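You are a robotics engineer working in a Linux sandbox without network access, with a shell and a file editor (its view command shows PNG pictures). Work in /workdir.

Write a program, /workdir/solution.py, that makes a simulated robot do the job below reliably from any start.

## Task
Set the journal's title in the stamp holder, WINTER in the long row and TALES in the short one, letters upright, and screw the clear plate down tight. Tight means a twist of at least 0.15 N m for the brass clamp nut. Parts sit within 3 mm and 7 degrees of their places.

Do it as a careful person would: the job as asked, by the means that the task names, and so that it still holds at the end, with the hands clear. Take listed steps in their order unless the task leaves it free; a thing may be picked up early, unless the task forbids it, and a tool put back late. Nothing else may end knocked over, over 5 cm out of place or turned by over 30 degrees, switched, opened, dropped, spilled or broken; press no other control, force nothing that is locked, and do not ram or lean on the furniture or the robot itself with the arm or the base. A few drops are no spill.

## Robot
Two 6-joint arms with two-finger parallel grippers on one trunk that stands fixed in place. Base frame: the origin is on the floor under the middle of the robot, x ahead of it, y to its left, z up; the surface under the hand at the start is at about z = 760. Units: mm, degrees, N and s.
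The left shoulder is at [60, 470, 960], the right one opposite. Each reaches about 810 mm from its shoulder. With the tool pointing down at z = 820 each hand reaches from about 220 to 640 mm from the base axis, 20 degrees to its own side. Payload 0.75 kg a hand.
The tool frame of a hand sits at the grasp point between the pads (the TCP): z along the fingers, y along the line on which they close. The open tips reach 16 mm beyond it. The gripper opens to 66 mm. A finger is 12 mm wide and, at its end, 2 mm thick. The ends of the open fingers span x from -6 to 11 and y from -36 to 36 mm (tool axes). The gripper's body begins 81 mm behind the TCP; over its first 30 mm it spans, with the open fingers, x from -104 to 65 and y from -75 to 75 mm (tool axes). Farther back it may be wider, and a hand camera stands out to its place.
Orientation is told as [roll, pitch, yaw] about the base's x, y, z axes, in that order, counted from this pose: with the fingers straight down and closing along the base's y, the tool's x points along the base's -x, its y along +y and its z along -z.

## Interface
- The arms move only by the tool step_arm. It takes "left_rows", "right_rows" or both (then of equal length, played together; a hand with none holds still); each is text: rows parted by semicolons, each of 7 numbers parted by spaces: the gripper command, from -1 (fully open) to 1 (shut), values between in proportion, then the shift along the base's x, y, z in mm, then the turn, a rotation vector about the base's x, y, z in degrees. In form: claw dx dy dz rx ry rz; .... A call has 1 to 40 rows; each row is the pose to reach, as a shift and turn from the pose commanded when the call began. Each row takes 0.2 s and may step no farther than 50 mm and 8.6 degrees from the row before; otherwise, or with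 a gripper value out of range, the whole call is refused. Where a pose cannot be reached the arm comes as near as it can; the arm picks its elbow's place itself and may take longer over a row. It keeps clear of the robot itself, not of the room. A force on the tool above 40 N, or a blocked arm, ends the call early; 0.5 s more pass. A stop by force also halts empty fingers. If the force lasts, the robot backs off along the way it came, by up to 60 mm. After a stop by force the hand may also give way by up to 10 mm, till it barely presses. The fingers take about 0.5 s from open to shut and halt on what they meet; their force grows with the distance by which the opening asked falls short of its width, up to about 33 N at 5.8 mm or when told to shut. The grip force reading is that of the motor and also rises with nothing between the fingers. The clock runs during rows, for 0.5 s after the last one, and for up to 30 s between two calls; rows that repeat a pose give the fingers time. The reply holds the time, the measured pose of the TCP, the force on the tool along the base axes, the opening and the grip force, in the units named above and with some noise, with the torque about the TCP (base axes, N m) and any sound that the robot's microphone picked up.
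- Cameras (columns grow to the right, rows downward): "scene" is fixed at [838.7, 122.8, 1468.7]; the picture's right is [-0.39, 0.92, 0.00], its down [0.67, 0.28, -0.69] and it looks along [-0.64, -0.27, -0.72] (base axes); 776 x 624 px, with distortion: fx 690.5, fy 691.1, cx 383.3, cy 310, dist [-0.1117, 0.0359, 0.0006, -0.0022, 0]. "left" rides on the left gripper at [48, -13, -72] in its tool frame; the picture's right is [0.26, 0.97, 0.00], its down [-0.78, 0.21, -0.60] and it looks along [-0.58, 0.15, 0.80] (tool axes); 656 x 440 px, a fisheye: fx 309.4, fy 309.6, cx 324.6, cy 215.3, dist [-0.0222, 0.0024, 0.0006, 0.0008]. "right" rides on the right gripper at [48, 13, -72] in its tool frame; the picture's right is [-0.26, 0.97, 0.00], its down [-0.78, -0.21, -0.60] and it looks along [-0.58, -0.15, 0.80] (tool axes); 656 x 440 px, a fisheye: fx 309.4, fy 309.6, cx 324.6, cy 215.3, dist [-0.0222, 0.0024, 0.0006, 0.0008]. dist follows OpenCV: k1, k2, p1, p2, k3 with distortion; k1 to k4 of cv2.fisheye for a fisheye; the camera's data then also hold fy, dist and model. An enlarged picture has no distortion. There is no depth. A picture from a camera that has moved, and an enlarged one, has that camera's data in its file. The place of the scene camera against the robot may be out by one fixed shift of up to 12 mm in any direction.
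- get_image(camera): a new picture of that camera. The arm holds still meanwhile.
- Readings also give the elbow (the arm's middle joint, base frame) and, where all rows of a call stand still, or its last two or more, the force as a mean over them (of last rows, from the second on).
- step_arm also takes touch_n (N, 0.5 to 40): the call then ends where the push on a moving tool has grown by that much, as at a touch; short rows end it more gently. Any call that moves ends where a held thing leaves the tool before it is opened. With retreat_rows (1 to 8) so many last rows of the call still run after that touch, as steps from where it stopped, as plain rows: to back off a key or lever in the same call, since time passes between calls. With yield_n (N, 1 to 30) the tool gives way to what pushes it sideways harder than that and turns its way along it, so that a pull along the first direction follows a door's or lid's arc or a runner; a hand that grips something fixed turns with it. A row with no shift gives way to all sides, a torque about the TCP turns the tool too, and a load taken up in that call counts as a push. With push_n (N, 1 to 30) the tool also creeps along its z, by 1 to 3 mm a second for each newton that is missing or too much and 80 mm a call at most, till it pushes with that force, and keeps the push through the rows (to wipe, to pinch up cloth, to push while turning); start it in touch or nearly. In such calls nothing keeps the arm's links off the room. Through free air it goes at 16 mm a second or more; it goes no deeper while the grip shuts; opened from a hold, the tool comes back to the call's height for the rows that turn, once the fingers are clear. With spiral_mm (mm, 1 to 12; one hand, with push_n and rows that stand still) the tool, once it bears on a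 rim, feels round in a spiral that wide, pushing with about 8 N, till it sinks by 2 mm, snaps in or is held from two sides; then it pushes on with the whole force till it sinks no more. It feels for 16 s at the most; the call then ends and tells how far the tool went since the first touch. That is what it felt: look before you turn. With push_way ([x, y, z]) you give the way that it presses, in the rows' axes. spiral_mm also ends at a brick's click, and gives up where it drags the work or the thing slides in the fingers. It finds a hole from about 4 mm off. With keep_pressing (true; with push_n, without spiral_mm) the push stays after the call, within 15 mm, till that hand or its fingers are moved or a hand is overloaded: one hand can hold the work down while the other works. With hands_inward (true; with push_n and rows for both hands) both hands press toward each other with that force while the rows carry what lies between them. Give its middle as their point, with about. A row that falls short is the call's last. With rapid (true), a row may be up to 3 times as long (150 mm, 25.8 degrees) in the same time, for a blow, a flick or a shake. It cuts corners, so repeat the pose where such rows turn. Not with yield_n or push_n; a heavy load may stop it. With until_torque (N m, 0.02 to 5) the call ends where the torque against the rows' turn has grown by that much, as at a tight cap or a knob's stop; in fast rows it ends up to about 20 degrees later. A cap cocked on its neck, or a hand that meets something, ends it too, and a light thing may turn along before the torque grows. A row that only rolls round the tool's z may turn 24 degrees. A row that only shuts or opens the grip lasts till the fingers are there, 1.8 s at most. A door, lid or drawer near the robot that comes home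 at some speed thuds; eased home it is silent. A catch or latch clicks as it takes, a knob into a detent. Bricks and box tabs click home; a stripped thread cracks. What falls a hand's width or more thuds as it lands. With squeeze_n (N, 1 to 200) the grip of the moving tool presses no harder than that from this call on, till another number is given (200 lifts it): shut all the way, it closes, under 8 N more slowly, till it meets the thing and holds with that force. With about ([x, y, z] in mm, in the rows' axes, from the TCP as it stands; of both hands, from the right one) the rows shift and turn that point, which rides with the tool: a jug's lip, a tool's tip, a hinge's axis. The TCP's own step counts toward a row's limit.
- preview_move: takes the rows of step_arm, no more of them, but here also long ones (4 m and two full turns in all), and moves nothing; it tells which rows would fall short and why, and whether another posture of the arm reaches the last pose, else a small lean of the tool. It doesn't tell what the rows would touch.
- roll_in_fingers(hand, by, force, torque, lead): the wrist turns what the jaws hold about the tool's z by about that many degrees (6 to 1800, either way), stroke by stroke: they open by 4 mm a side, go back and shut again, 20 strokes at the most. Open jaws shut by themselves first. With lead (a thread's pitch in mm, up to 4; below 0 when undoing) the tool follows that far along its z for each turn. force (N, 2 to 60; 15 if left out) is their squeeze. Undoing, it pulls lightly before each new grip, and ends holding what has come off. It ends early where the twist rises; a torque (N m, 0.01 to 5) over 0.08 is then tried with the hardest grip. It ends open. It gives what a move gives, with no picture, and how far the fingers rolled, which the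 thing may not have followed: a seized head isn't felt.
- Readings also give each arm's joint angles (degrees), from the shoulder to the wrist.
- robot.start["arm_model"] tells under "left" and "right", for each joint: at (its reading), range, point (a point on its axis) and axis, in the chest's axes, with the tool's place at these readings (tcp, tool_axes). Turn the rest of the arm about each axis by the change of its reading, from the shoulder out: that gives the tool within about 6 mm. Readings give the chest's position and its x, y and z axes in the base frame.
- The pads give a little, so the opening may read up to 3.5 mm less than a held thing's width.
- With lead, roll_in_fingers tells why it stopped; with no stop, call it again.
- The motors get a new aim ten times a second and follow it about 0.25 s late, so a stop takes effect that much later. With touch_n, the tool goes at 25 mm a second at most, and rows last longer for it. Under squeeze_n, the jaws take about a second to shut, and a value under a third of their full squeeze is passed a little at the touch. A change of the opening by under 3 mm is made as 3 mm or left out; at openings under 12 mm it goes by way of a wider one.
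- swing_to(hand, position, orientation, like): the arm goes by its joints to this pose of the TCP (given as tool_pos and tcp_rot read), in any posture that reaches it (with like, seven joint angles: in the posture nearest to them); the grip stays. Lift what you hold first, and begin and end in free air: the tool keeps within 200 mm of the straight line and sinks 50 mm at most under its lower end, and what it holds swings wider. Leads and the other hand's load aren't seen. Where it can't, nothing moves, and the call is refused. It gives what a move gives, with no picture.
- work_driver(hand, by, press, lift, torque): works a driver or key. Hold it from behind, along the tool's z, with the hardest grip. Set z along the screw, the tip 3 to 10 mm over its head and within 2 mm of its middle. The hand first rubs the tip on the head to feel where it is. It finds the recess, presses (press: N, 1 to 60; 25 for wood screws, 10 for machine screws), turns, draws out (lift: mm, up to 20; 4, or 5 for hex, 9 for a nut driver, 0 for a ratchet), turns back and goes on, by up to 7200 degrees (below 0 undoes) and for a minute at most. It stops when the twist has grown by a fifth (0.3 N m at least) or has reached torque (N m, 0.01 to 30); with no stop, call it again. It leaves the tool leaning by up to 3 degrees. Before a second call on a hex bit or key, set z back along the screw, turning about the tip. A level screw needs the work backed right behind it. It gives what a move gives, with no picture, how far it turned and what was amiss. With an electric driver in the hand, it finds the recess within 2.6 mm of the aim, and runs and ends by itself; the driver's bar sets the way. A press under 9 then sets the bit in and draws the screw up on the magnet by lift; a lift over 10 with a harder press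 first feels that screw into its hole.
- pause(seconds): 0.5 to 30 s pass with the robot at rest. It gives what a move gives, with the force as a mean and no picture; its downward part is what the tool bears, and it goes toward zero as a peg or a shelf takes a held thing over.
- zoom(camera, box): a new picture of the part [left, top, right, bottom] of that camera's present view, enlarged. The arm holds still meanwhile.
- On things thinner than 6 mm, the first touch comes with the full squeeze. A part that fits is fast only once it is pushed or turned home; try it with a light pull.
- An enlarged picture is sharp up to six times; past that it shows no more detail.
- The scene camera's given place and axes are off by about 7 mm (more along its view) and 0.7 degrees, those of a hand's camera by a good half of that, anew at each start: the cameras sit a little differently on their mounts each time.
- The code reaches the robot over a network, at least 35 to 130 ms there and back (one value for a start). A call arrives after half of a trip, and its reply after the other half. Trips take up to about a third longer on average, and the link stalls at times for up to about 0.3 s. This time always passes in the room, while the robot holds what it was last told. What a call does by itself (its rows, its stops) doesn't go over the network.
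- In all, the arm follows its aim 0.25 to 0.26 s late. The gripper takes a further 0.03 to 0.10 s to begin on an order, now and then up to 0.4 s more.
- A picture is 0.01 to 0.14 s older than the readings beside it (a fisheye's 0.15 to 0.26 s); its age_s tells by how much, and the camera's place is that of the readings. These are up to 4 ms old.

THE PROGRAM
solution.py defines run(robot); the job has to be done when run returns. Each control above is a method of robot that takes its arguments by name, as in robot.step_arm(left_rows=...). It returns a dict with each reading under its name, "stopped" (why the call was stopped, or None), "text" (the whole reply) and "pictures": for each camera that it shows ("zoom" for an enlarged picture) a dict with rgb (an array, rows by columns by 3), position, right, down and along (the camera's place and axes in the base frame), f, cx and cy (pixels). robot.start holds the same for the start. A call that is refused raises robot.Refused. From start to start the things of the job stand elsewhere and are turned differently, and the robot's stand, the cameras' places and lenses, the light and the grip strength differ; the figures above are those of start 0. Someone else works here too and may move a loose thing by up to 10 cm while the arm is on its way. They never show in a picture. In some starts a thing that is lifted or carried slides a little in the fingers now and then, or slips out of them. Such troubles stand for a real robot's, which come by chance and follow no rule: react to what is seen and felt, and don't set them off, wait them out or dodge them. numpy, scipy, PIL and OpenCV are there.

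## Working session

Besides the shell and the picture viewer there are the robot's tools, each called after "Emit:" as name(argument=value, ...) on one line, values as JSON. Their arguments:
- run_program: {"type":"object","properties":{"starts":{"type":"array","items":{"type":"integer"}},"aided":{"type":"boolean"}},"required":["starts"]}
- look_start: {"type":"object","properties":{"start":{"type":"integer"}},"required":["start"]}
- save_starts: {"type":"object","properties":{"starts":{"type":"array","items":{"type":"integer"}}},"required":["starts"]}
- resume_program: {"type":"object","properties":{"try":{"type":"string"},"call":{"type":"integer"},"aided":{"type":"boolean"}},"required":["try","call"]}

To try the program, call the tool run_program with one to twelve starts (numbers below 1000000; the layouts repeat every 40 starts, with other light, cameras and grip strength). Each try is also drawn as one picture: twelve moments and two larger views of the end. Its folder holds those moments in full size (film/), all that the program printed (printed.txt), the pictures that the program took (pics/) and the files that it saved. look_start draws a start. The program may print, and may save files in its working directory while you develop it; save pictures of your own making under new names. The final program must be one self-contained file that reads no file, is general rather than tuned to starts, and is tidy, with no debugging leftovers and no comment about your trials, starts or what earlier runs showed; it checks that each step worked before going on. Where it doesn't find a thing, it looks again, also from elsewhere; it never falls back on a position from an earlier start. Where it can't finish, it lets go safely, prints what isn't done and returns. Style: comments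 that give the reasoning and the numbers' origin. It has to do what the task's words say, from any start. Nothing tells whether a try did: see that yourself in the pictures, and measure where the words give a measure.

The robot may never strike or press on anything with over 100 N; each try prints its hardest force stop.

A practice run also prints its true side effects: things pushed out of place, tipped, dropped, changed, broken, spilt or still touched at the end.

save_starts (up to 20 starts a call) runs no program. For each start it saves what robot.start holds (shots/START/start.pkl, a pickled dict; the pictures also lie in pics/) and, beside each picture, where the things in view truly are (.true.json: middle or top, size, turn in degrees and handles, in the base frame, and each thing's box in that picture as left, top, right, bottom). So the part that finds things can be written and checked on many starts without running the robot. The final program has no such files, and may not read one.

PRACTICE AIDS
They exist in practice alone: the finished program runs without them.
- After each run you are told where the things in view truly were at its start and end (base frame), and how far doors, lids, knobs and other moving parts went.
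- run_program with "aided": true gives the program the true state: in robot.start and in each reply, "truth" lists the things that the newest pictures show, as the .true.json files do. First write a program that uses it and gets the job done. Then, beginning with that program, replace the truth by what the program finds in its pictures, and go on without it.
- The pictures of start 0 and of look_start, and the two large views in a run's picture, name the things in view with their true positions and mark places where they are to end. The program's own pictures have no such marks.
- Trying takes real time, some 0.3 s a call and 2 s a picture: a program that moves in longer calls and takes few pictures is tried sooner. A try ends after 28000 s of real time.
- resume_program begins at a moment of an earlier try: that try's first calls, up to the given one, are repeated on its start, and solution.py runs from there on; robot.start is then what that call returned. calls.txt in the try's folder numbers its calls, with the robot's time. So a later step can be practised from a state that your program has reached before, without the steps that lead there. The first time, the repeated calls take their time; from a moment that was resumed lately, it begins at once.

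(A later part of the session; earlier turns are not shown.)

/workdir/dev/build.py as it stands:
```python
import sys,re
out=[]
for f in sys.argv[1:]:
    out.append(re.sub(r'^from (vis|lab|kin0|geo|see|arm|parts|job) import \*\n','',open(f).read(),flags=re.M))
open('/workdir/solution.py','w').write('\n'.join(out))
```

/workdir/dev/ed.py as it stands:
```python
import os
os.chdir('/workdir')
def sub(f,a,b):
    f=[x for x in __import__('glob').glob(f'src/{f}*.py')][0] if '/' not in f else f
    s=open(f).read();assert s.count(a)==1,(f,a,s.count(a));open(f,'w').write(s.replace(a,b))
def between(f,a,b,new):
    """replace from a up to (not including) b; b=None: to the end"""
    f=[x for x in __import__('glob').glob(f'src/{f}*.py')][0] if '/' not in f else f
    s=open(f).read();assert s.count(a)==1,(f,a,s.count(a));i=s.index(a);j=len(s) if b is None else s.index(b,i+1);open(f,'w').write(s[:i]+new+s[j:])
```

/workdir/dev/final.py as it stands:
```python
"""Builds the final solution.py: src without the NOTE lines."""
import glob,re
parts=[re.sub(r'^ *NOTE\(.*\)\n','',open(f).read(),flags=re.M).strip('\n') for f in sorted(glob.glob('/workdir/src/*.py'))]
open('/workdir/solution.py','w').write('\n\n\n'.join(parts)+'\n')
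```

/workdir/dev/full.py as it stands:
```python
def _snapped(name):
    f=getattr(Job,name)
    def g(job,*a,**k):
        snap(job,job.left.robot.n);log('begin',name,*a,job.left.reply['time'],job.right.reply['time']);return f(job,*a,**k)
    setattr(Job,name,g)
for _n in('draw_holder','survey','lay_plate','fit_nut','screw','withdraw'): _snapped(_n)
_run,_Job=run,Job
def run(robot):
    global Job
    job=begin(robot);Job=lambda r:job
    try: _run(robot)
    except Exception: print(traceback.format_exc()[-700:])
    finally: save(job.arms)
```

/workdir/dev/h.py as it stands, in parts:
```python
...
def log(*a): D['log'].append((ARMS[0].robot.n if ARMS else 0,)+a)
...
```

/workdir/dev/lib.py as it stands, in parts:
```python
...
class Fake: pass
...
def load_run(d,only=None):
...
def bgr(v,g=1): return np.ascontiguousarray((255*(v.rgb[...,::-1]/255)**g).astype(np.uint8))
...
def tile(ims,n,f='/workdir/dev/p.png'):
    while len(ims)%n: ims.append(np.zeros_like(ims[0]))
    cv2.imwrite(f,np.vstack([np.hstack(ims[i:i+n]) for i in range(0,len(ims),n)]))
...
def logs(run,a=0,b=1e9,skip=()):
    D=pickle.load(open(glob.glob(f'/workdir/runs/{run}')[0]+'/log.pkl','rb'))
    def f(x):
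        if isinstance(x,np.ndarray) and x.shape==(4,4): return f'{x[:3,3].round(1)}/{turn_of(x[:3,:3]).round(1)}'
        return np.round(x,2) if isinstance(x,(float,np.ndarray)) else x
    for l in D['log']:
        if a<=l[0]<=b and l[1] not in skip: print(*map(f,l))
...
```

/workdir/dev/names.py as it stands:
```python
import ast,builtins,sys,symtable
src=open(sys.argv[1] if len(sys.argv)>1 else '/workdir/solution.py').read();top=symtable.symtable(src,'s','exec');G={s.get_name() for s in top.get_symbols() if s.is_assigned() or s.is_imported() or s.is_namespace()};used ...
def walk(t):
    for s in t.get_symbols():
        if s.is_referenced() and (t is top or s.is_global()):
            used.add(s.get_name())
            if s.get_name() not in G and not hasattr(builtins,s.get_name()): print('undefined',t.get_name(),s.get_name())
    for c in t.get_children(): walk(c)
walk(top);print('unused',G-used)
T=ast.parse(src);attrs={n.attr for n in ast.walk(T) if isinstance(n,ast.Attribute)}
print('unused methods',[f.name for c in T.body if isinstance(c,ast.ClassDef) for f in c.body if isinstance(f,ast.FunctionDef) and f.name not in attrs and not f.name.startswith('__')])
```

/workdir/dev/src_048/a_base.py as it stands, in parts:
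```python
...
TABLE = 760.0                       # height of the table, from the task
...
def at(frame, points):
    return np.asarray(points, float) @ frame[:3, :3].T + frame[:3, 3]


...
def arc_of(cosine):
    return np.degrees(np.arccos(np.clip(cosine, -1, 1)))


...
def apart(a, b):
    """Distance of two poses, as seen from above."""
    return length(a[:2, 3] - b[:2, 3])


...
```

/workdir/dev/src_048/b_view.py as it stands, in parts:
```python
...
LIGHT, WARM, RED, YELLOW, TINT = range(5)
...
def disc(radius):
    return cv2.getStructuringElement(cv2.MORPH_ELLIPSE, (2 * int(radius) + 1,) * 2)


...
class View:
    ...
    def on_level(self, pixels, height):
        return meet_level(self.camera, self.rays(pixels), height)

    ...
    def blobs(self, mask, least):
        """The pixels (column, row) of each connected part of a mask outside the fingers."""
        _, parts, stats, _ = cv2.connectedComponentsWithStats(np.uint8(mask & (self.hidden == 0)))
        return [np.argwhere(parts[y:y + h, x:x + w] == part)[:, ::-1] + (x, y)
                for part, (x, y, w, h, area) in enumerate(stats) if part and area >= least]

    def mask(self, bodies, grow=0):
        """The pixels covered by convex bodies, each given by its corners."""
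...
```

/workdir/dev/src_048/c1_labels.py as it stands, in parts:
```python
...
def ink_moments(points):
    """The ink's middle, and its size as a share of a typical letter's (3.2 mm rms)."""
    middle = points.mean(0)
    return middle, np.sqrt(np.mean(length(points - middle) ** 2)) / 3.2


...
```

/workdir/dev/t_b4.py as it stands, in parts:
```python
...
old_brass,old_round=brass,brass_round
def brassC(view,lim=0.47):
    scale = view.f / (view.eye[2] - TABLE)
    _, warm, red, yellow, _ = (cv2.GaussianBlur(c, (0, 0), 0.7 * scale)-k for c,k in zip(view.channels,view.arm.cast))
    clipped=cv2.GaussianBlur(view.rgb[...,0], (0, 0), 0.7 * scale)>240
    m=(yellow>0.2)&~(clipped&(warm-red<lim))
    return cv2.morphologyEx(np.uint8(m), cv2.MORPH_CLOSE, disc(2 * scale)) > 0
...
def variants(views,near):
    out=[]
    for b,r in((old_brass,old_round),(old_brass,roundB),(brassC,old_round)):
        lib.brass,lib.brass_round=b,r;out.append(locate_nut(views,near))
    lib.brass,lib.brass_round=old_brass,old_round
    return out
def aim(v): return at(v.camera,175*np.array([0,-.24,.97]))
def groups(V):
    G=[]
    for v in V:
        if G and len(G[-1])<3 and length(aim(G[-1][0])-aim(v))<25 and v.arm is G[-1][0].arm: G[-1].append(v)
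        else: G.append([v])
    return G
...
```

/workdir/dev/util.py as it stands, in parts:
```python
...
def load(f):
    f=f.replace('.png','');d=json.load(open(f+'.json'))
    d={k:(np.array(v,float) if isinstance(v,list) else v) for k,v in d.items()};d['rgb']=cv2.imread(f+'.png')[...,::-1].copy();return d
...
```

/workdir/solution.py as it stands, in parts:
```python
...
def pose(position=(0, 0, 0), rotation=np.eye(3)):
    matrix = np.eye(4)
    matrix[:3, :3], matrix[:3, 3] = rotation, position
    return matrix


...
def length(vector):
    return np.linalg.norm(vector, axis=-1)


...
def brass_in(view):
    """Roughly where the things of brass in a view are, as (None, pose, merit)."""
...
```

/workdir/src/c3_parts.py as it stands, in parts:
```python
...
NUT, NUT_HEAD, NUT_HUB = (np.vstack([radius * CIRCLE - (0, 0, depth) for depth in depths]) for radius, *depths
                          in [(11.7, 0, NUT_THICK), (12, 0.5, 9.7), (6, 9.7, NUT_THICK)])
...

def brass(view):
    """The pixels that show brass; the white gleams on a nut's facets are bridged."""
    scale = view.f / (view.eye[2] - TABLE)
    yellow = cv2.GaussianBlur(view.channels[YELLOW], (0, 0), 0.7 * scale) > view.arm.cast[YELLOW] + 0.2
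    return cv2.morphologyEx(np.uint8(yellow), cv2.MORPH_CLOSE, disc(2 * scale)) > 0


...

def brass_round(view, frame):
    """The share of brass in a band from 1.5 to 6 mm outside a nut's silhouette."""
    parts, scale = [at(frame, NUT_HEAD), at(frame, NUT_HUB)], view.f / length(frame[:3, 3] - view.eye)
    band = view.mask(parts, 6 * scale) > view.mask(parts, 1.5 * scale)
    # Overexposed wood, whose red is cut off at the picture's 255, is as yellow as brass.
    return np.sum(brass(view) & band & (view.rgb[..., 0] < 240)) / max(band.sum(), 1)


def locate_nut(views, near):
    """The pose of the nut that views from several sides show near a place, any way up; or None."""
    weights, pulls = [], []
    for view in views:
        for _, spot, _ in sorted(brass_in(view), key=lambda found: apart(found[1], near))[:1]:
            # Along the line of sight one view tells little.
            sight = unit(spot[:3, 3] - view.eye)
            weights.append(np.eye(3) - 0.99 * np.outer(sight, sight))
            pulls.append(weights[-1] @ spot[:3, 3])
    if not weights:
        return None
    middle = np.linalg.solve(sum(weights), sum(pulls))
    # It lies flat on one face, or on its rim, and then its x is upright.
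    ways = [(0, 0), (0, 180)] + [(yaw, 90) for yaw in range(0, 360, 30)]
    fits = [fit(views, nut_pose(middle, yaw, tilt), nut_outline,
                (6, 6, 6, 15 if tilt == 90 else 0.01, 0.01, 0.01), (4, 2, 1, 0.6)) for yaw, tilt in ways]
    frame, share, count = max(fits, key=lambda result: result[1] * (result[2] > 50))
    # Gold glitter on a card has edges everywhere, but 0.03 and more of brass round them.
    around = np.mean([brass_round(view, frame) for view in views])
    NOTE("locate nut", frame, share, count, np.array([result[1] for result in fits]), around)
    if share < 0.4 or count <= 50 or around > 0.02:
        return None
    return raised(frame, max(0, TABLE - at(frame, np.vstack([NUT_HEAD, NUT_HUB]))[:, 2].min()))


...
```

```bash
cd /workdir/dev; cp solution_048.py ../solution.py; cat > t_b7.py <<'E'
from t_b4 import *
logs('049_start542',skip=('begin','holder','plate on'))
D,A,V=load_run('049_start542',lambda i,p:p['tag']=='find_nut');ims=[]
for g in groups(V):
    near=pose(np.mean([aim(v) for v in g],0));print(g[0].index,near[:3,3],*[None if f is None else f[:3,3].round(1) for f in variants(g,near)])
    if length(near[:2,3]-(354,-393))<15 or near[0,3]>650:
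        for v in g:
            print('    ',[(f[1][:3,3].round(),f[2]) for f in brass_in(v)])
            ims+=[cv2.resize(bgr(v),(210,210)),cv2.resize(cv2.cvtColor(np.uint8(old_brass(v))*128+np.uint8(brassC(v))*127,8),(210,210))]
tile(ims,6)
E
python3 t_b7.py | cut -c1-260
```

```text
93 locate nut [ 512.9 -458.3  775.8]/[-0.  0.  0.] 0.65 157 [0.65 0.4  0.37 0.41 0.39 0.35 0.3  0.31 0.37 0.41 0.42 0.35 0.38 0.35] 0.0
103 locate nut [ 357.8 -346.9  839.7]/[-0. -0.  0.] 0.03 7 [0.03 0.03 0.1  0.08 0.07 0.08 0.08 0.07 0.08 0.07 0.08 0.13 0.12 0.08] 0.0
113 locate nut [ 353.2 -397.8  881.8]/[0. 0. 0.] 0.05 11 [0.05 0.03 0.12 0.04 0.05 0.07 0.05 0.03 0.07 0.06 0.07 0.09 0.08 0.07] 0.05
200 locate nut [ 354.7 -392.3  783.9]/[ 0. -0. -0.] 0.82 198 [0.82 0.52 0.35 0.3  0.32 0.44 0.36 0.38 0.34 0.35 0.35 0.4  0.35 0.38] 0.0
211 locate nut [ 512.8 -458.2  775.7]/[-0.  0.  0.] 0.66 159 [0.66 0.38 0.37 0.39 0.36 0.35 0.35 0.31 0.39 0.38 0.4  0.36 0.4  0.36] 0.0
221 locate nut [ 360.4 -378.7  870.2]/[ 0. -0. -0.] 0.06 13 [0.06 0.05 0.1  0.07 0.05 0.06 0.06 0.04 0.06 0.06 0.09 0.06 0.06 0.05] 0.07
231 locate nut [ 387.3 -511.   884.3]/[0. 0. 0.] 0.04 6 [0.04 0.05 0.04 0.05 0.06 0.1  0.08 0.08 0.05 0.09 0.06 0.12 0.06 0.08] 0.0
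243 locate nut [ 690.4 -482.   768.1]/[  -0. -180.   -0.] 0.49 117 [0.4  0.49 0.24 0.27 0.36 0.44 0.31 0.32 0.33 0.22 0.41 0.4  0.4  0.35] 0.01
253 locate nut [ 358.  -349.6  811.9]/[-0.  0. -0.] 0.03 7 [0.03 0.03 0.06 0.01 0.05 0.09 0.05 0.04 0.06 0.05 0.05 0.06 0.04 0.04] 0.0
263 locate nut [ 363.4 -393.2  838. ]/[-0.  0. -0.] 0.05 12 [0.05 0.09 0.09 0.07 0.08 0.12 0.05 0.04 0.07 0.08 0.06 0.08 0.05 0.09] 0.09
23 [ 512.79 -458.19  769.82] [ 512.9 -458.3  775.8] [ 512.9 -458.3  775.8] [ 512.9 -458.3  775.8]
26 [ 360.44 -328.37  844.16] None None [ 354.2 -391.7  783.7]
29 [ 351.09 -393.46  774.51] None None [ 354.8 -392.5  783.4]
     [(array([ 355., -393.,  778.]), 4451), (array([ 337., -401.,  889.]), 25948), (array([ 374., -375.,  769.]), 2455)]
     [(array([ 347., -429.,  892.]), 68435), (array([ 352., -398.,  883.]), 25438)]
     [(array([ 370., -372.,  873.]), 32474), (array([ 370., -399.,  906.]), 58461)]
55 [ 358.48 -392.29  769.28] [ 354.7 -392.3  783.9] [ 354.7 -392.3  783.9] [ 354.7 -392.3  783.9]
     [(array([ 355., -393.,  779.]), 4885), (array([ 343., -406.,  873.]), 17679)]
     [(array([ 354., -432.,  876.]), 39798), (array([ 355., -392.,  779.]), 4609), (array([ 364., -381.,  841.]), 11250)]
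     [(array([ 377., -369.,  853.]), 22920), (array([ 354., -392.,  779.]), 4815), (array([ 375., -401.,  894.]), 46362)]
58 [ 512.85 -457.58  769.97] [ 512.8 -458.2  775.7] [ 512.8 -458.2  775.7] [ 512.8 -458.2  775.7]
61 [ 364.63 -367.69  769.6 ] None None [ 354.7 -392.   784.1]
64 [ 392.18 -528.26  769.17] None None None
67 [ 686.63 -481.03  771.02] [ 690.4 -482.   768.1] [ 690.4 -482.   768.1] [ 690.4 -482.   768.1]
     [(array([ 690., -481.,  769.]), 4517), (array([ 727., -422.,  801.]), 4997)]
     [(array([ 690., -481.,  769.]), 4251), (array([ 725., -430.,  819.]), 6218)]
     [(array([ 722., -440.,  847.]), 20565), (array([ 690., -481.,  769.]), 4718)]
70 [ 337.06 -339.5   769.34] None None [ 354.6 -391.8  783. ]
73 [ 368.29 -418.98  769.62] None None [ 354.8 -392.5  783.6]
```

View /workdir/dev/p.png

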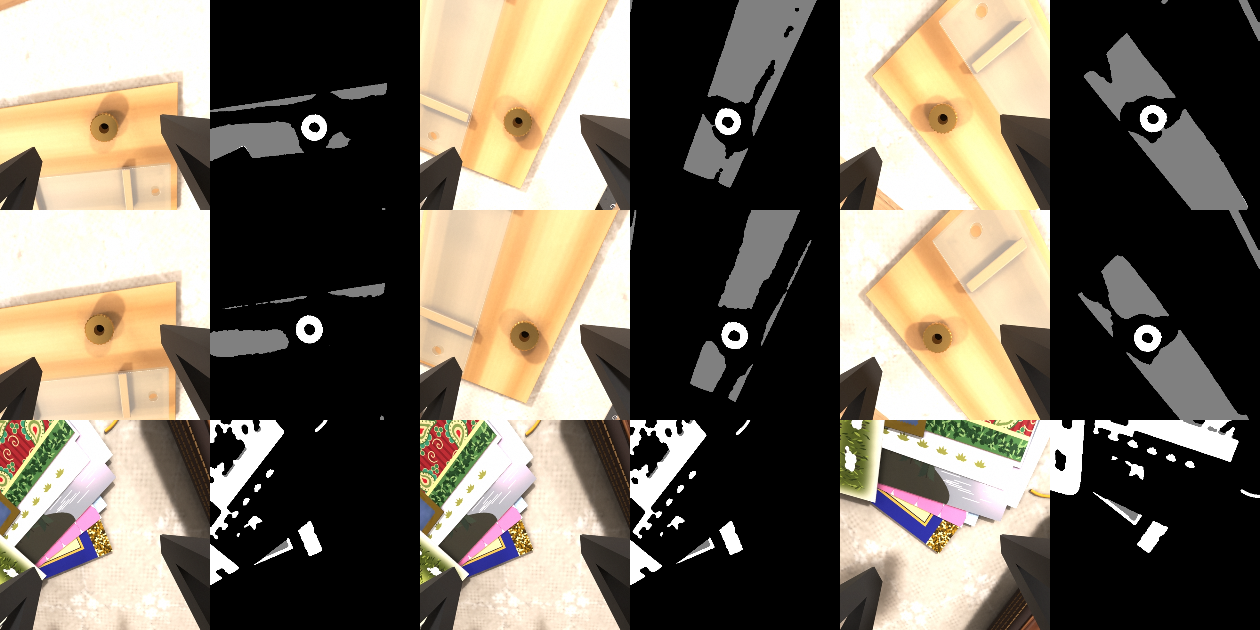

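```bash
cd /workdir/dev; cp src_048/c3_parts.py ../src/; python3 - <<'E'
from ed import *
between('c3','def brass(view):','def brass_round','''def brass(view, pale=False):
    """The pixels that show brass; the white gleams on a nut's facets are bridged.

    Brass in glare turns pale yellow, but so does overexposed wood, whose red is cut off at 255.
    """
    scale = view.f / (view.eye[2] - TABLE)
    _, warm, red, yellow, _ = (cv2.GaussianBlur(channel, (0, 0), 0.7 * scale) - table
                               for channel, table in zip(view.channels, view.arm.cast))
    # From blue to green wood rises by 0.4, and brass by 0.6.
    deep = (warm - red > 0.47) | (cv2.GaussianBlur(view.rgb[..., 0], (0, 0), 0.7 * scale) <= 240)
    return cv2.morphologyEx(np.uint8((yellow > 0.2) & (deep | pale)), cv2.MORPH_CLOSE, disc(2 * scale)) > 0


def brass_in(view):
    """Roughly where the things of brass in a view are, as (None, pose, merit)."""
    found, least = [], 150 * (view.f / (view.eye[2] - TABLE)) ** 2
    for pixels in view.blobs(brass(view), least) + view.blobs(brass(view, pale=True), least):
        # A nut fills most of the disc of its spread. Its size, 2.7 in truth, tells its distance.
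        if len(pixels) > np.pi * pixels.var(0).sum():
            middle, size = ink_moments(view.on_level(pixels, TABLE + 9))
            found.append((None, pose(view.eye + (middle - view.eye) * min(2.7 / size, 1)), len(pixels)))
    return found


''')
sub('c3','''key=lambda found: apart(found[1], near))[:1]:''','''key=lambda found: length((found[1] - near)[:3, 3]))[:1]:''')
E
cat > t_b8.py <<'E'
import lib
from lib import *
from t_b4 import aim,groups
from multiprocessing import Pool
def inside(view,frame):
    parts, scale = [at(frame, NUT_HEAD), at(frame, NUT_HUB)], view.f / length(frame[:3, 3] - view.eye)
    m=(view.mask(parts)>0)&(view.hidden==0);b=brass(view,True)
    filled=np.zeros(b.shape,np.uint8);cv2.drawContours(filled,cv2.findContours(np.uint8(b),cv2.RETR_EXTERNAL,cv2.CHAIN_APPROX_NONE)[0],-1,1,-1)
    L=np.log(view.channels[LIGHT]);rough=abs(L-cv2.GaussianBlur(L,(0,0),1.0*scale))
    return (b&m).sum()/max(m.sum(),1),(filled&m).sum()/max(m.sum(),1),np.median(rough[m]) if m.any() else 0
def one(r):
    D,A,V=load_run(r,lambda i,p:p['tag']=='find_nut');o=[];N=[]
    lib.NOTE=lambda *a:N.append(a)
    for g in groups(V):
        near=pose(np.mean([aim(v) for v in g],0));N.clear();f=locate_nut(g,near)
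        o.append((r,g[0].index,len(g),near[:3,3],f,N[-1] if N else None,None if not N else np.array([inside(v,N[-1][1]) for v in g])))
    return o
if __name__=='__main__':
    R=[r.split('/')[3] for r in sorted(glob.glob('/workdir/runs/04[01349]*/log.pkl'))]
    res=sum(Pool(2).map(one,R,1),[]);pickle.dump(res,open('b8.pkl','wb'))
E
time python3 t_b8.py; cat > t_b9.py <<'E'
from lib import *
old={(r,i):F for r,i,n,near,F in pickle.load(open('b4.pkl','rb'))};new=pickle.load(open('b8.pkl','rb'))
for r,i,n,near,f,N,ins in new:
    F=old.get((r,i))
    if F is None or (F[0] is None)!=(f is None) or f is not None and length((f-F[0])[:3,3])>1: print(r,i,n,near.round(),None if F is None or F[0] is None else F[0][:3,3].round(1),None if f is None else f[:3,3].round(1))
print('accepted, weakest')
A=[x for x in new if x[4] is not None]
for r,i,n,near,f,N,ins in sorted(A,key=lambda x:x[5][2])[:14]+sorted(A,key=lambda x:-x[6][:,2].mean())[:8]+sorted(A,key=lambda x:x[6][:,1].mean())[:8]: print(r,i,n,f[:3,3].round(),round(arc_of(f[2,2])),'share %.2f around %.3f'%(N[2],N[5]),ins.mean(0).round(3))
print('rejected, strongest')
for r,i,n,near,f,N,ins in sorted([x for x in new if x[4] is None and x[5]],key=lambda x:-x[5][2])[:12]: print(r,i,n,N[1][:3,3].round(),'share %.2f n %d around %.3f'%(N[2],N[3],N[5]),ins.mean(0).round(3))
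E
python3 t_b9.py
```

```text
040_start363 32 3 [ 717. -574.  771.] None [ 771.7 -570.8  772. ]
040_start371 23 3 [ 504. -523.  845.] None [ 476.3 -423.   775.1]
040_start371 103 3 [ 495. -550.  826.] None [ 468.7 -461.7  762.1]
041_start415 23 3 [ 516. -504.  849.] None [ 470.5 -414.5  774.1]
044_start443 35 3 [ 715. -574.  767.] None [ 772.7 -568.9  772. ]
049_start462 23 3 [ 511. -461.  774.] None [ 512.3 -460.4  774.9]
049_start462 26 3 [ 353. -394.  778.] None [ 353.4 -394.2  784. ]
049_start462 29 3 [ 393. -531.  770.] None None
049_start462 32 3 [ 561. -590.  769.] None None
049_start462 58 3 [ 353. -394.  774.] None [ 353.2 -394.   783.2]
049_start462 61 3 [ 556. -578.  814.] None None
049_start462 64 3 [ 511. -460.  775.] None [ 512.3 -460.5  775.2]
049_start462 67 3 [ 363. -424.  769.] None [ 353.4 -394.4  783.2]
049_start462 70 3 [ 392. -530.  769.] None None
049_start462 73 3 [ 684. -483.  770.] None None
049_start542 23 3 [ 513. -458.  770.] None [ 512.9 -458.3  775.8]
049_start542 26 3 [ 360. -328.  844.] None None
049_start542 29 3 [ 351. -393.  775.] None [ 354.8 -392.5  783.4]
049_start542 55 3 [ 358. -392.  769.] None [ 354.7 -392.3  783.9]
049_start542 58 3 [ 513. -458.  770.] None [ 512.8 -458.2  775.7]
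049_start542 61 3 [ 365. -368.  770.] None [ 354.7 -392.   784.1]
049_start542 64 3 [ 392. -528.  769.] None None
049_start542 67 3 [ 687. -481.  771.] None None
049_start542 70 3 [ 337. -339.  769.] None [ 354.5 -391.8  783.1]
049_start542 73 3 [ 368. -419.  770.] None [ 354.8 -392.5  783.6]
accepted, weakest
040_start393 160 3 [ 234. -355.  772.] 90 share 0.45 around 0.000 [0.79 0.79 0.07]
041_start433 71 3 [305. -77. 772.] 90 share 0.47 around 0.000 [0.75 0.75 0.07]
041_start433 109 3 [305. -77. 773.] 90 share 0.48 around 0.000 [0.74 0.74 0.07]
043_start411 57 3 [305. -83. 772.] 90 share 0.48 around 0.000 [0.75 0.75 0.06]
041_start433 148 3 [305. -77. 772.] 90 share 0.48 around 0.000 [0.74 0.74 0.07]
044_start443 35 3 [ 773. -569.  772.] 90 share 0.48 around 0.016 [0.63 0.69 0.14]
040_start363 32 3 [ 772. -571.  772.] 90 share 0.50 around 0.018 [0.64 0.69 0.14]
040_start393 100 3 [ 234. -355.  772.] 90 share 0.50 around 0.000 [0.79 0.79 0.07]
043_start428 49 3 [403. -33. 772.] 90 share 0.52 around 0.000 [0.68 0.68 0.06]
041_start428 90 3 [ 493. -525.  772.] 90 share 0.54 around 0.000 [0.7  0.7  0.09]
043_start411 54 3 [305. -82. 772.] 90 share 0.55 around 0.000 [0.75 0.75 0.06]
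043_start428 43 3 [402. -34. 772.] 90 share 0.55 around 0.000 [0.67 0.67 0.06]
041_start406 101 3 [ 323. -524.  772.] 90 share 0.56 around 0.000 [0.72 0.72 0.1 ]
043_start433 78 3 [303. -27. 772.] 90 share 0.57 around 0.000 [0.74 0.74 0.08]
044_start443 35 3 [ 773. -569.  772.] 90 share 0.48 around 0.016 [0.63 0.69 0.14]
040_start363 32 3 [ 772. -571.  772.] 90 share 0.50 around 0.018 [0.64 0.69 0.14]
040_start362 109 2 [ 236. -416.  772.] 90 share 0.83 around 0.000 [0.82 0.82 0.12]
041_start406 71 3 [ 565. -301.  772.] 90 share 0.69 around 0.000 [0.71 0.71 0.1 ]
041_start406 110 3 [ 565. -301.  772.] 90 share 0.68 around 0.000 [0.72 0.72 0.1 ]
041_start406 75 3 [ 323. -524.  772.] 90 share 0.60 around 0.000 [0.72 0.72 0.1 ]
041_start406 101 3 [ 323. -524.  772.] 90 share 0.56 around 0.000 [0.72 0.72 0.1 ]
043_start433 43 3 [303. -27. 773.] 90 share 0.67 around 0.000 [0.74 0.74 0.09]
043_start428 43 3 [402. -34. 772.] 90 share 0.55 around 0.000 [0.67 0.67 0.06]
043_start428 49 3 [403. -33. 772.] 90 share 0.52 around 0.000 [0.68 0.68 0.06]
041_start428 63 3 [ 493. -525.  772.] 90 share 0.59 around 0.000 [0.69 0.69 0.09]
044_start443 35 3 [ 773. -569.  772.] 90 share 0.48 around 0.016 [0.63 0.69 0.14]
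040_start363 32 3 [ 772. -571.  772.] 90 share 0.50 around 0.018 [0.64 0.69 0.14]
041_start428 90 3 [ 493. -525.  772.] 90 share 0.54 around 0.000 [0.7  0.7  0.09]
041_start428 33 3 [ 493. -525.  772.] 90 share 0.59 around 0.000 [0.7  0.7  0.09]
041_start406 71 3 [ 565. -301.  772.] 90 share 0.69 around 0.000 [0.71 0.71 0.1 ]
rejected, strongest
040_start375 32 3 [ 795. -561.  779.] share 0.61 n 118 around 0.058 [0.8 0.8 0.1]
044_start476 70 3 [ 637. -388.  758.] share 0.60 n 101 around 0.057 [0.92 0.92 0.19]
041_start433 77 3 [ 636. -387.  760.] share 0.57 n 97 around 0.059 [0.92 0.92 0.18]
040_start375 35 3 [ 648. -425.  774.] share 0.57 n 114 around 0.033 [0.63 0.63 0.1 ]
040_start393 166 3 [ 644. -374.  768.] share 0.54 n 79 around 0.052 [0.9  0.9  0.17]
043_start433 81 3 [ 637. -386.  762.] share 0.53 n 92 around 0.059 [0.91 0.91 0.18]
044_start473 88 3 [ 640. -380.  761.] share 0.52 n 114 around 0.032 [0.69 0.69 0.13]
040_start363 94 3 [ 639. -539.  761.] share 0.52 n 125 around 0.056 [0.66 0.66 0.11]
041_start433 145 3 [ 641. -380.  774.] share 0.52 n 124 around 0.047 [0.62 0.62 0.1 ]
040_start378 100 3 [ 640. -525.  759.] share 0.51 n 123 around 0.054 [0.66 0.66 0.11]
040_start363 100 3 [ 639. -538.  772.] share 0.51 n 114 around 0.051 [0.66 0.66 0.12]
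043_start433 32 3 [ 640. -381.  766.] share 0.50 n 121 around 0.064 [0.68 0.68 0.12]
real	3m33.293s
user	6m58.303s
sys	0m1.146s
```

```bash
cd /workdir/dev; cat > t_b10.py <<'E'
from lib import *
new=pickle.load(open('b8.pkl','rb'))
A=[x for x in new if x[5] and x[5][2]>=.4 and x[5][3]>50]
print(len(A),sum(x[5][5]==0 for x in A))
for r,i,n,near,f,N,ins in sorted([x for x in A if 0<x[5][5]<.035],key=lambda x:x[5][5]): print(r,i,n,N[1][:3,3].round(),round(arc_of(N[1][2,2])),'share %.2f around %.3f'%(N[2],N[5]),ins.mean(0).round(3))
for r,i,n,near,f,N,ins in A:
    if r=='040_start371': print(r,i,n,N[1][:3,3].round(),round(arc_of(N[1][2,2])),'share %.2f around %.3f'%(N[2],N[5]),ins.mean(0).round(3))
E
python3 t_b10.py
```

```text
291 224
049_start542 70 3 [ 355. -392.  783.] 0 share 0.77 around 0.001 [0.7  0.73 0.03]
044_start443 35 3 [ 773. -569.  768.] 90 share 0.48 around 0.016 [0.63 0.69 0.14]
040_start363 32 3 [ 772. -571.  769.] 90 share 0.50 around 0.018 [0.64 0.69 0.14]
044_start473 88 3 [ 640. -380.  761.] 180 share 0.52 around 0.032 [0.69 0.69 0.13]
040_start393 69 3 [ 642. -379.  772.] 0 share 0.47 around 0.032 [0.61 0.61 0.11]
040_start375 35 3 [ 648. -425.  774.] 90 share 0.57 around 0.033 [0.63 0.63 0.1 ]
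044_start451 32 3 [ 644. -429.  779.] 0 share 0.50 around 0.033 [0.6  0.6  0.08]
049_start542 67 3 [ 690. -482.  768.] 180 share 0.49 around 0.033 [0.63 0.63 0.1 ]
040_start366 117 3 [ 643. -426.  772.] 90 share 0.49 around 0.034 [0.66 0.66 0.1 ]
040_start371 23 3 [ 476. -423.  775.] 0 share 0.82 around 0.000 [0.72 0.75 0.02]
040_start371 29 3 [ 468. -343.  775.] 0 share 0.70 around 0.000 [0.71 0.83 0.03]
040_start371 32 3 [ 476. -423.  776.] 0 share 0.65 around 0.000 [0.71 0.83 0.03]
040_start371 63 3 [ 478. -423.  775.] 0 share 0.67 around 0.000 [0.71 0.83 0.03]
040_start371 66 3 [ 468. -343.  775.] 0 share 0.74 around 0.000 [0.71 0.83 0.03]
040_start371 69 3 [ 645. -431.  762.] 180 share 0.45 around 0.056 [0.66 0.66 0.1 ]
040_start371 97 3 [ 469. -462.  761.] 180 share 0.79 around 0.000 [0.76 0.84 0.03]
040_start371 100 3 [ 469. -344.  776.] 0 share 0.72 around 0.000 [0.71 0.83 0.03]
040_start371 103 3 [ 469. -462.  762.] 180 share 0.80 around 0.000 [0.73 0.77 0.03]
040_start371 106 3 [ 646. -431.  769.] 0 share 0.43 around 0.054 [0.67 0.67 0.11]
040_start371 137 3 [ 469. -461.  762.] 180 share 0.73 around 0.000 [0.74 0.83 0.03]
040_start371 140 3 [ 469. -344.  775.] 0 share 0.66 around 0.000 [0.71 0.83 0.03]
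040_start371 143 3 [ 645. -431.  769.] 0 share 0.47 around 0.056 [0.67 0.67 0.11]
```

```bash
cd /workdir/dev; python3 - <<'E'
from ed import *
sub('c3','but 0.03 and more of brass round them','but 0.015 and more of brass round them')
sub('c3','around > 0.02','around > 0.01')
E
python3 final.py; python3 names.py; cat > t_x.py <<'E'
import glob,cv2,numpy as np,sys
R={}
for f in glob.glob('/workdir/runs/*/pics/000_right.png')+glob.glob('/workdir/shots/*/pics/000_right.png'):
    s=int(f.split('/')[3].split('start')[-1])
    if s in R: continue
    o=[]
    for c in('right','left'):
        im=cv2.imread(f.replace('right',c));m=im[20:150,200:450]
        o+=[np.percentile(m.mean(2),70),(m[...,2]>250).mean(),np.log((m[...,2].mean())/(m[...,0].mean()))]
    R[s]=o+[f.split('/')[2][0]]
print(len(R))
for k,name in((1,'right clipped'),(4,'left clipped')):
    print(name,[(s,round(float(o[k]),2),o[-1]) for s,o in sorted(R.items(),key=lambda x:-x[1][k])[:14]])
for k,name in((0,'right dark'),(3,'left dark')):
    print(name,[(s,round(float(o[k])),o[-1]) for s,o in sorted(R.items(),key=lambda x:x[1][k])[:10]])
E
python3 t_x.py; ls ../shots | wc -l; df -h /workdir | tail -1
```

```text
unused {'PITCH', 'label_picture', 'run'}
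unused methods []
177
right clipped [(542, 0.95, 'r'), (462, 0.81, 'r'), (250, 0.8, 'r'), (468, 0.76, 'r'), (473, 0.75, 'r'), (5, 0.69, 'r'), (306, 0.69, 'r'), (239, 0.62, 'r'), (362, 0.62, 'r'), (502, 0.62, 'r'), (348, 0.61, 'r'), (523, 0.61, 'r'), (68, 0.57, 'r'), (451, 0.56, 'r')]
left clipped [(108, 0.49, 'r'), (223, 0.35, 'r'), (539, 0.34, 'r'), (341, 0.3, 'r'), (28, 0.3, 'r'), (346, 0.28, 'r'), (532, 0.25, 'r'), (306, 0.23, 'r'), (1, 0.22, 'r'), (273, 0.21, 'r'), (64, 0.21, 'r'), (517, 0.19, 'r'), (476, 0.17, 'r'), (21, 0.16, 'r')]
right dark [(289, 159, 'r'), (15, 167, 's'), (13, 174, 's'), (243, 175, 'r'), (415, 176, 'r'), (33, 176, 'r'), (355, 177, 'r'), (300, 177, 'r'), (487, 178, 'r'), (171, 178, 'r')]
left dark [(229, 110, 'r'), (68, 127, 'r'), (23, 131, 's'), (32, 137, 's'), (171, 138, 'r'), (448, 139, 'r'), (61, 140, 'r'), (4, 142, 'r'), (7, 144, 'r'), (545, 145, 'r')]
40
/dev/vda        252G   19G   63G  24% /
```

Emit:
save_starts(starts=[600,601,602,603,604,605,606,607,608,609,610,611,612,613,614,615,616,617,618,619])

```text
shots/600: start.pkl, pics/000_scene.true.json, pics/000_right.true.json, pics/000_left.true.json
shots/601: start.pkl, pics/000_scene.true.json, pics/000_right.true.json, pics/000_left.true.json
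shots/602: start.pkl, pics/000_scene.true.json, pics/000_right.true.json, pics/000_left.true.json
shots/603: start.pkl, pics/000_scene.true.json, pics/000_right.true.json, pics/000_left.true.json
shots/604: start.pkl, pics/000_scene.true.json, pics/000_right.true.json, pics/000_left.true.json
shots/605: start.pkl, pics/000_scene.true.json, pics/000_right.true.json, pics/000_left.true.json
shots/606: start.pkl, pics/000_scene.true.json, pics/000_right.true.json, pics/000_left.true.json
shots/607: start.pkl, pics/000_scene.true.json, pics/000_right.true.json, pics/000_left.true.json
shots/608: start.pkl, pics/000_scene.true.json, pics/000_right.true.json, pics/000_left.true.json
shots/609: start.pkl, pics/000_scene.true.json, pics/000_right.true.json, pics/000_left.true.json
shots/610: start.pkl, pics/000_scene.true.json, pics/000_right.true.json, pics/000_left.true.json
shots/611: start.pkl, pics/000_scene.true.json, pics/000_right.true.json, pics/000_left.true.json
shots/612: start.pkl, pics/000_scene.true.json, pics/000_right.true.json, pics/000_left.true.json
shots/613: start.pkl, pics/000_scene.true.json, pics/000_right.true.json, pics/000_left.true.json
shots/614: start.pkl, pics/000_scene.true.json, pics/000_right.true.json, pics/000_left.true.json
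shots/615: start.pkl, pics/000_scene.true.json, pics/000_right.true.json, pics/000_left.true.json
shots/616: start.pkl, pics/000_scene.true.json, pics/000_right.true.json, pics/000_left.true.json
shots/617: start.pkl, pics/000_scene.true.json, pics/000_right.true.json, pics/000_left.true.json
shots/618: start.pkl, pics/000_scene.true.json, pics/000_right.true.json, pics/000_left.true.json
shots/619: start.pkl, pics/000_scene.true.json, pics/000_right.true.json, pics/000_left.true.json
```

Emit:
save_starts(starts=[620,621,622,623,624,625,626,627,628,629,630,631,632,633,634,635,636,637,638,639])

```text
shots/620: start.pkl, pics/000_scene.true.json, pics/000_right.true.json, pics/000_left.true.json
shots/621: start.pkl, pics/000_scene.true.json, pics/000_right.true.json, pics/000_left.true.json
shots/622: start.pkl, pics/000_scene.true.json, pics/000_right.true.json, pics/000_left.true.json
shots/623: start.pkl, pics/000_scene.true.json, pics/000_right.true.json, pics/000_left.true.json
shots/624: start.pkl, pics/000_scene.true.json, pics/000_right.true.json, pics/000_left.true.json
shots/625: start.pkl, pics/000_scene.true.json, pics/000_right.true.json, pics/000_left.true.json
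shots/626: start.pkl, pics/000_scene.true.json, pics/000_right.true.json, pics/000_left.true.json
shots/627: start.pkl, pics/000_scene.true.json, pics/000_right.true.json, pics/000_left.true.json
shots/628: start.pkl, pics/000_scene.true.json, pics/000_right.true.json, pics/000_left.true.json
shots/629: start.pkl, pics/000_scene.true.json, pics/000_right.true.json, pics/000_left.true.json
shots/630: start.pkl, pics/000_scene.true.json, pics/000_right.true.json, pics/000_left.true.json
shots/631: start.pkl, pics/000_scene.true.json, pics/000_right.true.json, pics/000_left.true.json
shots/632: start.pkl, pics/000_scene.true.json, pics/000_right.true.json, pics/000_left.true.json
shots/633: start.pkl, pics/000_scene.true.json, pics/000_right.true.json, pics/000_left.true.json
shots/634: start.pkl, pics/000_scene.true.json, pics/000_right.true.json, pics/000_left.true.json
shots/635: start.pkl, pics/000_scene.true.json, pics/000_right.true.json, pics/000_left.true.json
shots/636: start.pkl, pics/000_scene.true.json, pics/000_right.true.json, pics/000_left.true.json
shots/637: start.pkl, pics/000_scene.true.json, pics/000_right.true.json, pics/000_left.true.json
shots/638: start.pkl, pics/000_scene.true.json, pics/000_right.true.json, pics/000_left.true.json
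shots/639: start.pkl, pics/000_scene.true.json, pics/000_right.true.json, pics/000_left.true.json
```

Emit:
save_starts(starts=[640,641,642,643,644,645,646,647,648,649,650,651,652,653,654,655,656,657,658,659])

```text
shots/640: start.pkl, pics/000_scene.true.json, pics/000_right.true.json, pics/000_left.true.json
shots/641: start.pkl, pics/000_scene.true.json, pics/000_right.true.json, pics/000_left.true.json
shots/642: start.pkl, pics/000_scene.true.json, pics/000_right.true.json, pics/000_left.true.json
shots/643: start.pkl, pics/000_scene.true.json, pics/000_right.true.json, pics/000_left.true.json
shots/644: start.pkl, pics/000_scene.true.json, pics/000_right.true.json, pics/000_left.true.json
shots/645: start.pkl, pics/000_scene.true.json, pics/000_right.true.json, pics/000_left.true.json
shots/646: start.pkl, pics/000_scene.true.json, pics/000_right.true.json, pics/000_left.true.json
shots/647: start.pkl, pics/000_scene.true.json, pics/000_right.true.json, pics/000_left.true.json
shots/648: start.pkl, pics/000_scene.true.json, pics/000_right.true.json, pics/000_left.true.json
shots/649: start.pkl, pics/000_scene.true.json, pics/000_right.true.json, pics/000_left.true.json
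shots/650: start.pkl, pics/000_scene.true.json, pics/000_right.true.json, pics/000_left.true.json
shots/651: start.pkl, pics/000_scene.true.json, pics/000_right.true.json, pics/000_left.true.json
shots/652: start.pkl, pics/000_scene.true.json, pics/000_right.true.json, pics/000_left.true.json
shots/653: start.pkl, pics/000_scene.true.json, pics/000_right.true.json, pics/000_left.true.json
shots/654: start.pkl, pics/000_scene.true.json, pics/000_right.true.json, pics/000_left.true.json
shots/655: start.pkl, pics/000_scene.true.json, pics/000_right.true.json, pics/000_left.true.json
shots/656: start.pkl, pics/000_scene.true.json, pics/000_right.true.json, pics/000_left.true.json
shots/657: start.pkl, pics/000_scene.true.json, pics/000_right.true.json, pics/000_left.true.json
shots/658: start.pkl, pics/000_scene.true.json, pics/000_right.true.json, pics/000_left.true.json
shots/659: start.pkl, pics/000_scene.true.json, pics/000_right.true.json, pics/000_left.true.json
```

Emit:
save_starts(starts=[660,661,662,663,664,665,666,667,668,669,670,671,672,673,674,675,676,677,678,679])

```text
shots/660: start.pkl, pics/000_scene.true.json, pics/000_right.true.json, pics/000_left.true.json
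shots/661: start.pkl, pics/000_scene.true.json, pics/000_right.true.json, pics/000_left.true.json
shots/662: start.pkl, pics/000_scene.true.json, pics/000_right.true.json, pics/000_left.true.json
shots/663: start.pkl, pics/000_scene.true.json, pics/000_right.true.json, pics/000_left.true.json
shots/664: start.pkl, pics/000_scene.true.json, pics/000_right.true.json, pics/000_left.true.json
shots/665: start.pkl, pics/000_scene.true.json, pics/000_right.true.json, pics/000_left.true.json
shots/666: start.pkl, pics/000_scene.true.json, pics/000_right.true.json, pics/000_left.true.json
shots/667: start.pkl, pics/000_scene.true.json, pics/000_right.true.json, pics/000_left.true.json
shots/668: start.pkl, pics/000_scene.true.json, pics/000_right.true.json, pics/000_left.true.json
shots/669: start.pkl, pics/000_scene.true.json, pics/000_right.true.json, pics/000_left.true.json
shots/670: start.pkl, pics/000_scene.true.json, pics/000_right.true.json, pics/000_left.true.json
shots/671: start.pkl, pics/000_scene.true.json, pics/000_right.true.json, pics/000_left.true.json
shots/672: start.pkl, pics/000_scene.true.json, pics/000_right.true.json, pics/000_left.true.json
shots/673: start.pkl, pics/000_scene.true.json, pics/000_right.true.json, pics/000_left.true.json
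shots/674: start.pkl, pics/000_scene.true.json, pics/000_right.true.json, pics/000_left.true.json
shots/675: start.pkl, pics/000_scene.true.json, pics/000_right.true.json, pics/000_left.true.json
shots/676: start.pkl, pics/000_scene.true.json, pics/000_right.true.json, pics/000_left.true.json
shots/677: start.pkl, pics/000_scene.true.json, pics/000_right.true.json, pics/000_left.true.json
shots/678: start.pkl, pics/000_scene.true.json, pics/000_right.true.json, pics/000_left.true.json
shots/679: start.pkl, pics/000_scene.true.json, pics/000_right.true.json, pics/000_left.true.json
```

```bash
cd /workdir/dev; python3 t_x.py; diff solution_048.py ../solution.py
```

```text
257
right clipped [(542, 0.95, 'r'), (462, 0.81, 'r'), (250, 0.8, 'r'), (468, 0.76, 'r'), (473, 0.75, 'r'), (673, 0.71, 's'), (636, 0.69, 's'), (5, 0.69, 'r'), (306, 0.69, 'r'), (239, 0.62, 'r'), (362, 0.62, 'r'), (502, 0.62, 'r'), (348, 0.61, 'r'), (523, 0.61, 'r')]
left clipped [(636, 0.66, 's'), (108, 0.49, 'r'), (607, 0.36, 's'), (223, 0.35, 'r'), (664, 0.35, 's'), (539, 0.34, 'r'), (341, 0.3, 'r'), (28, 0.3, 'r'), (346, 0.28, 'r'), (532, 0.25, 'r'), (306, 0.23, 'r'), (1, 0.22, 'r'), (614, 0.22, 's'), (273, 0.21, 'r')]
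right dark [(289, 159, 'r'), (602, 163, 's'), (15, 167, 's'), (616, 167, 's'), (13, 174, 's'), (243, 175, 'r'), (415, 176, 'r'), (33, 176, 'r'), (355, 177, 'r'), (300, 177, 'r')]
left dark [(635, 106, 's'), (229, 110, 'r'), (68, 127, 'r'), (629, 129, 's'), (23, 131, 's'), (32, 137, 's'), (171, 138, 'r'), (448, 139, 'r'), (61, 140, 'r'), (4, 142, 'r')]
800,801c800,804
< def brass(view):
<     """The pixels that show brass; the white gleams on a nut's facets are bridged."""
---
> def brass(view, pale=False):
>     """The pixels that show brass; the white gleams on a nut's facets are bridged.
> 
>     Brass in glare turns pale yellow, but so does overexposed wood, whose red is cut off at 255.
>     """
803,804c806,810
<     yellow = cv2.GaussianBlur(view.channels[YELLOW], (0, 0), 0.7 * scale) > view.arm.cast[YELLOW] + 0.2
<     return cv2.morphologyEx(np.uint8(yellow), cv2.MORPH_CLOSE, disc(2 * scale)) > 0
---
>     _, warm, red, yellow, _ = (cv2.GaussianBlur(channel, (0, 0), 0.7 * scale) - table
>                                for channel, table in zip(view.channels, view.arm.cast))
>     # From blue to green wood rises by 0.4, and brass by 0.6.
>     deep = (warm - red > 0.47) | (cv2.GaussianBlur(view.rgb[..., 0], (0, 0), 0.7 * scale) <= 240)
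>     return cv2.morphologyEx(np.uint8((yellow > 0.2) & (deep | pale)), cv2.MORPH_CLOSE, disc(2 * scale)) > 0
809,810c815,816
<     found = []
<     for pixels in view.blobs(brass(view), 150 * (view.f / (view.eye[2] - TABLE)) ** 2):
---
>     found, least = [], 150 * (view.f / (view.eye[2] - TABLE)) ** 2
>     for pixels in view.blobs(brass(view), least) + view.blobs(brass(view, pale=True), least):
829c835
<         for _, spot, _ in sorted(brass_in(view), key=lambda found: apart(found[1], near))[:1]:
---
>         for _, spot, _ in sorted(brass_in(view), key=lambda found: length((found[1] - near)[:3, 3]))[:1]:
842c848
<     # Gold glitter on a card has edges everywhere, but 0.03 and more of brass round them.
---
>     # Gold glitter on a card has edges everywhere, but 0.015 and more of brass round them.
844c850
<     if share < 0.4 or count <= 50 or around > 0.02:
---
>     if share < 0.4 or count <= 50 or around > 0.01:
```

```bash
cd /workdir/dev; cp ../solution.py solution_050.py; python3 build.py ../src/*.py h.py full.py
```

```text
(no output)
```

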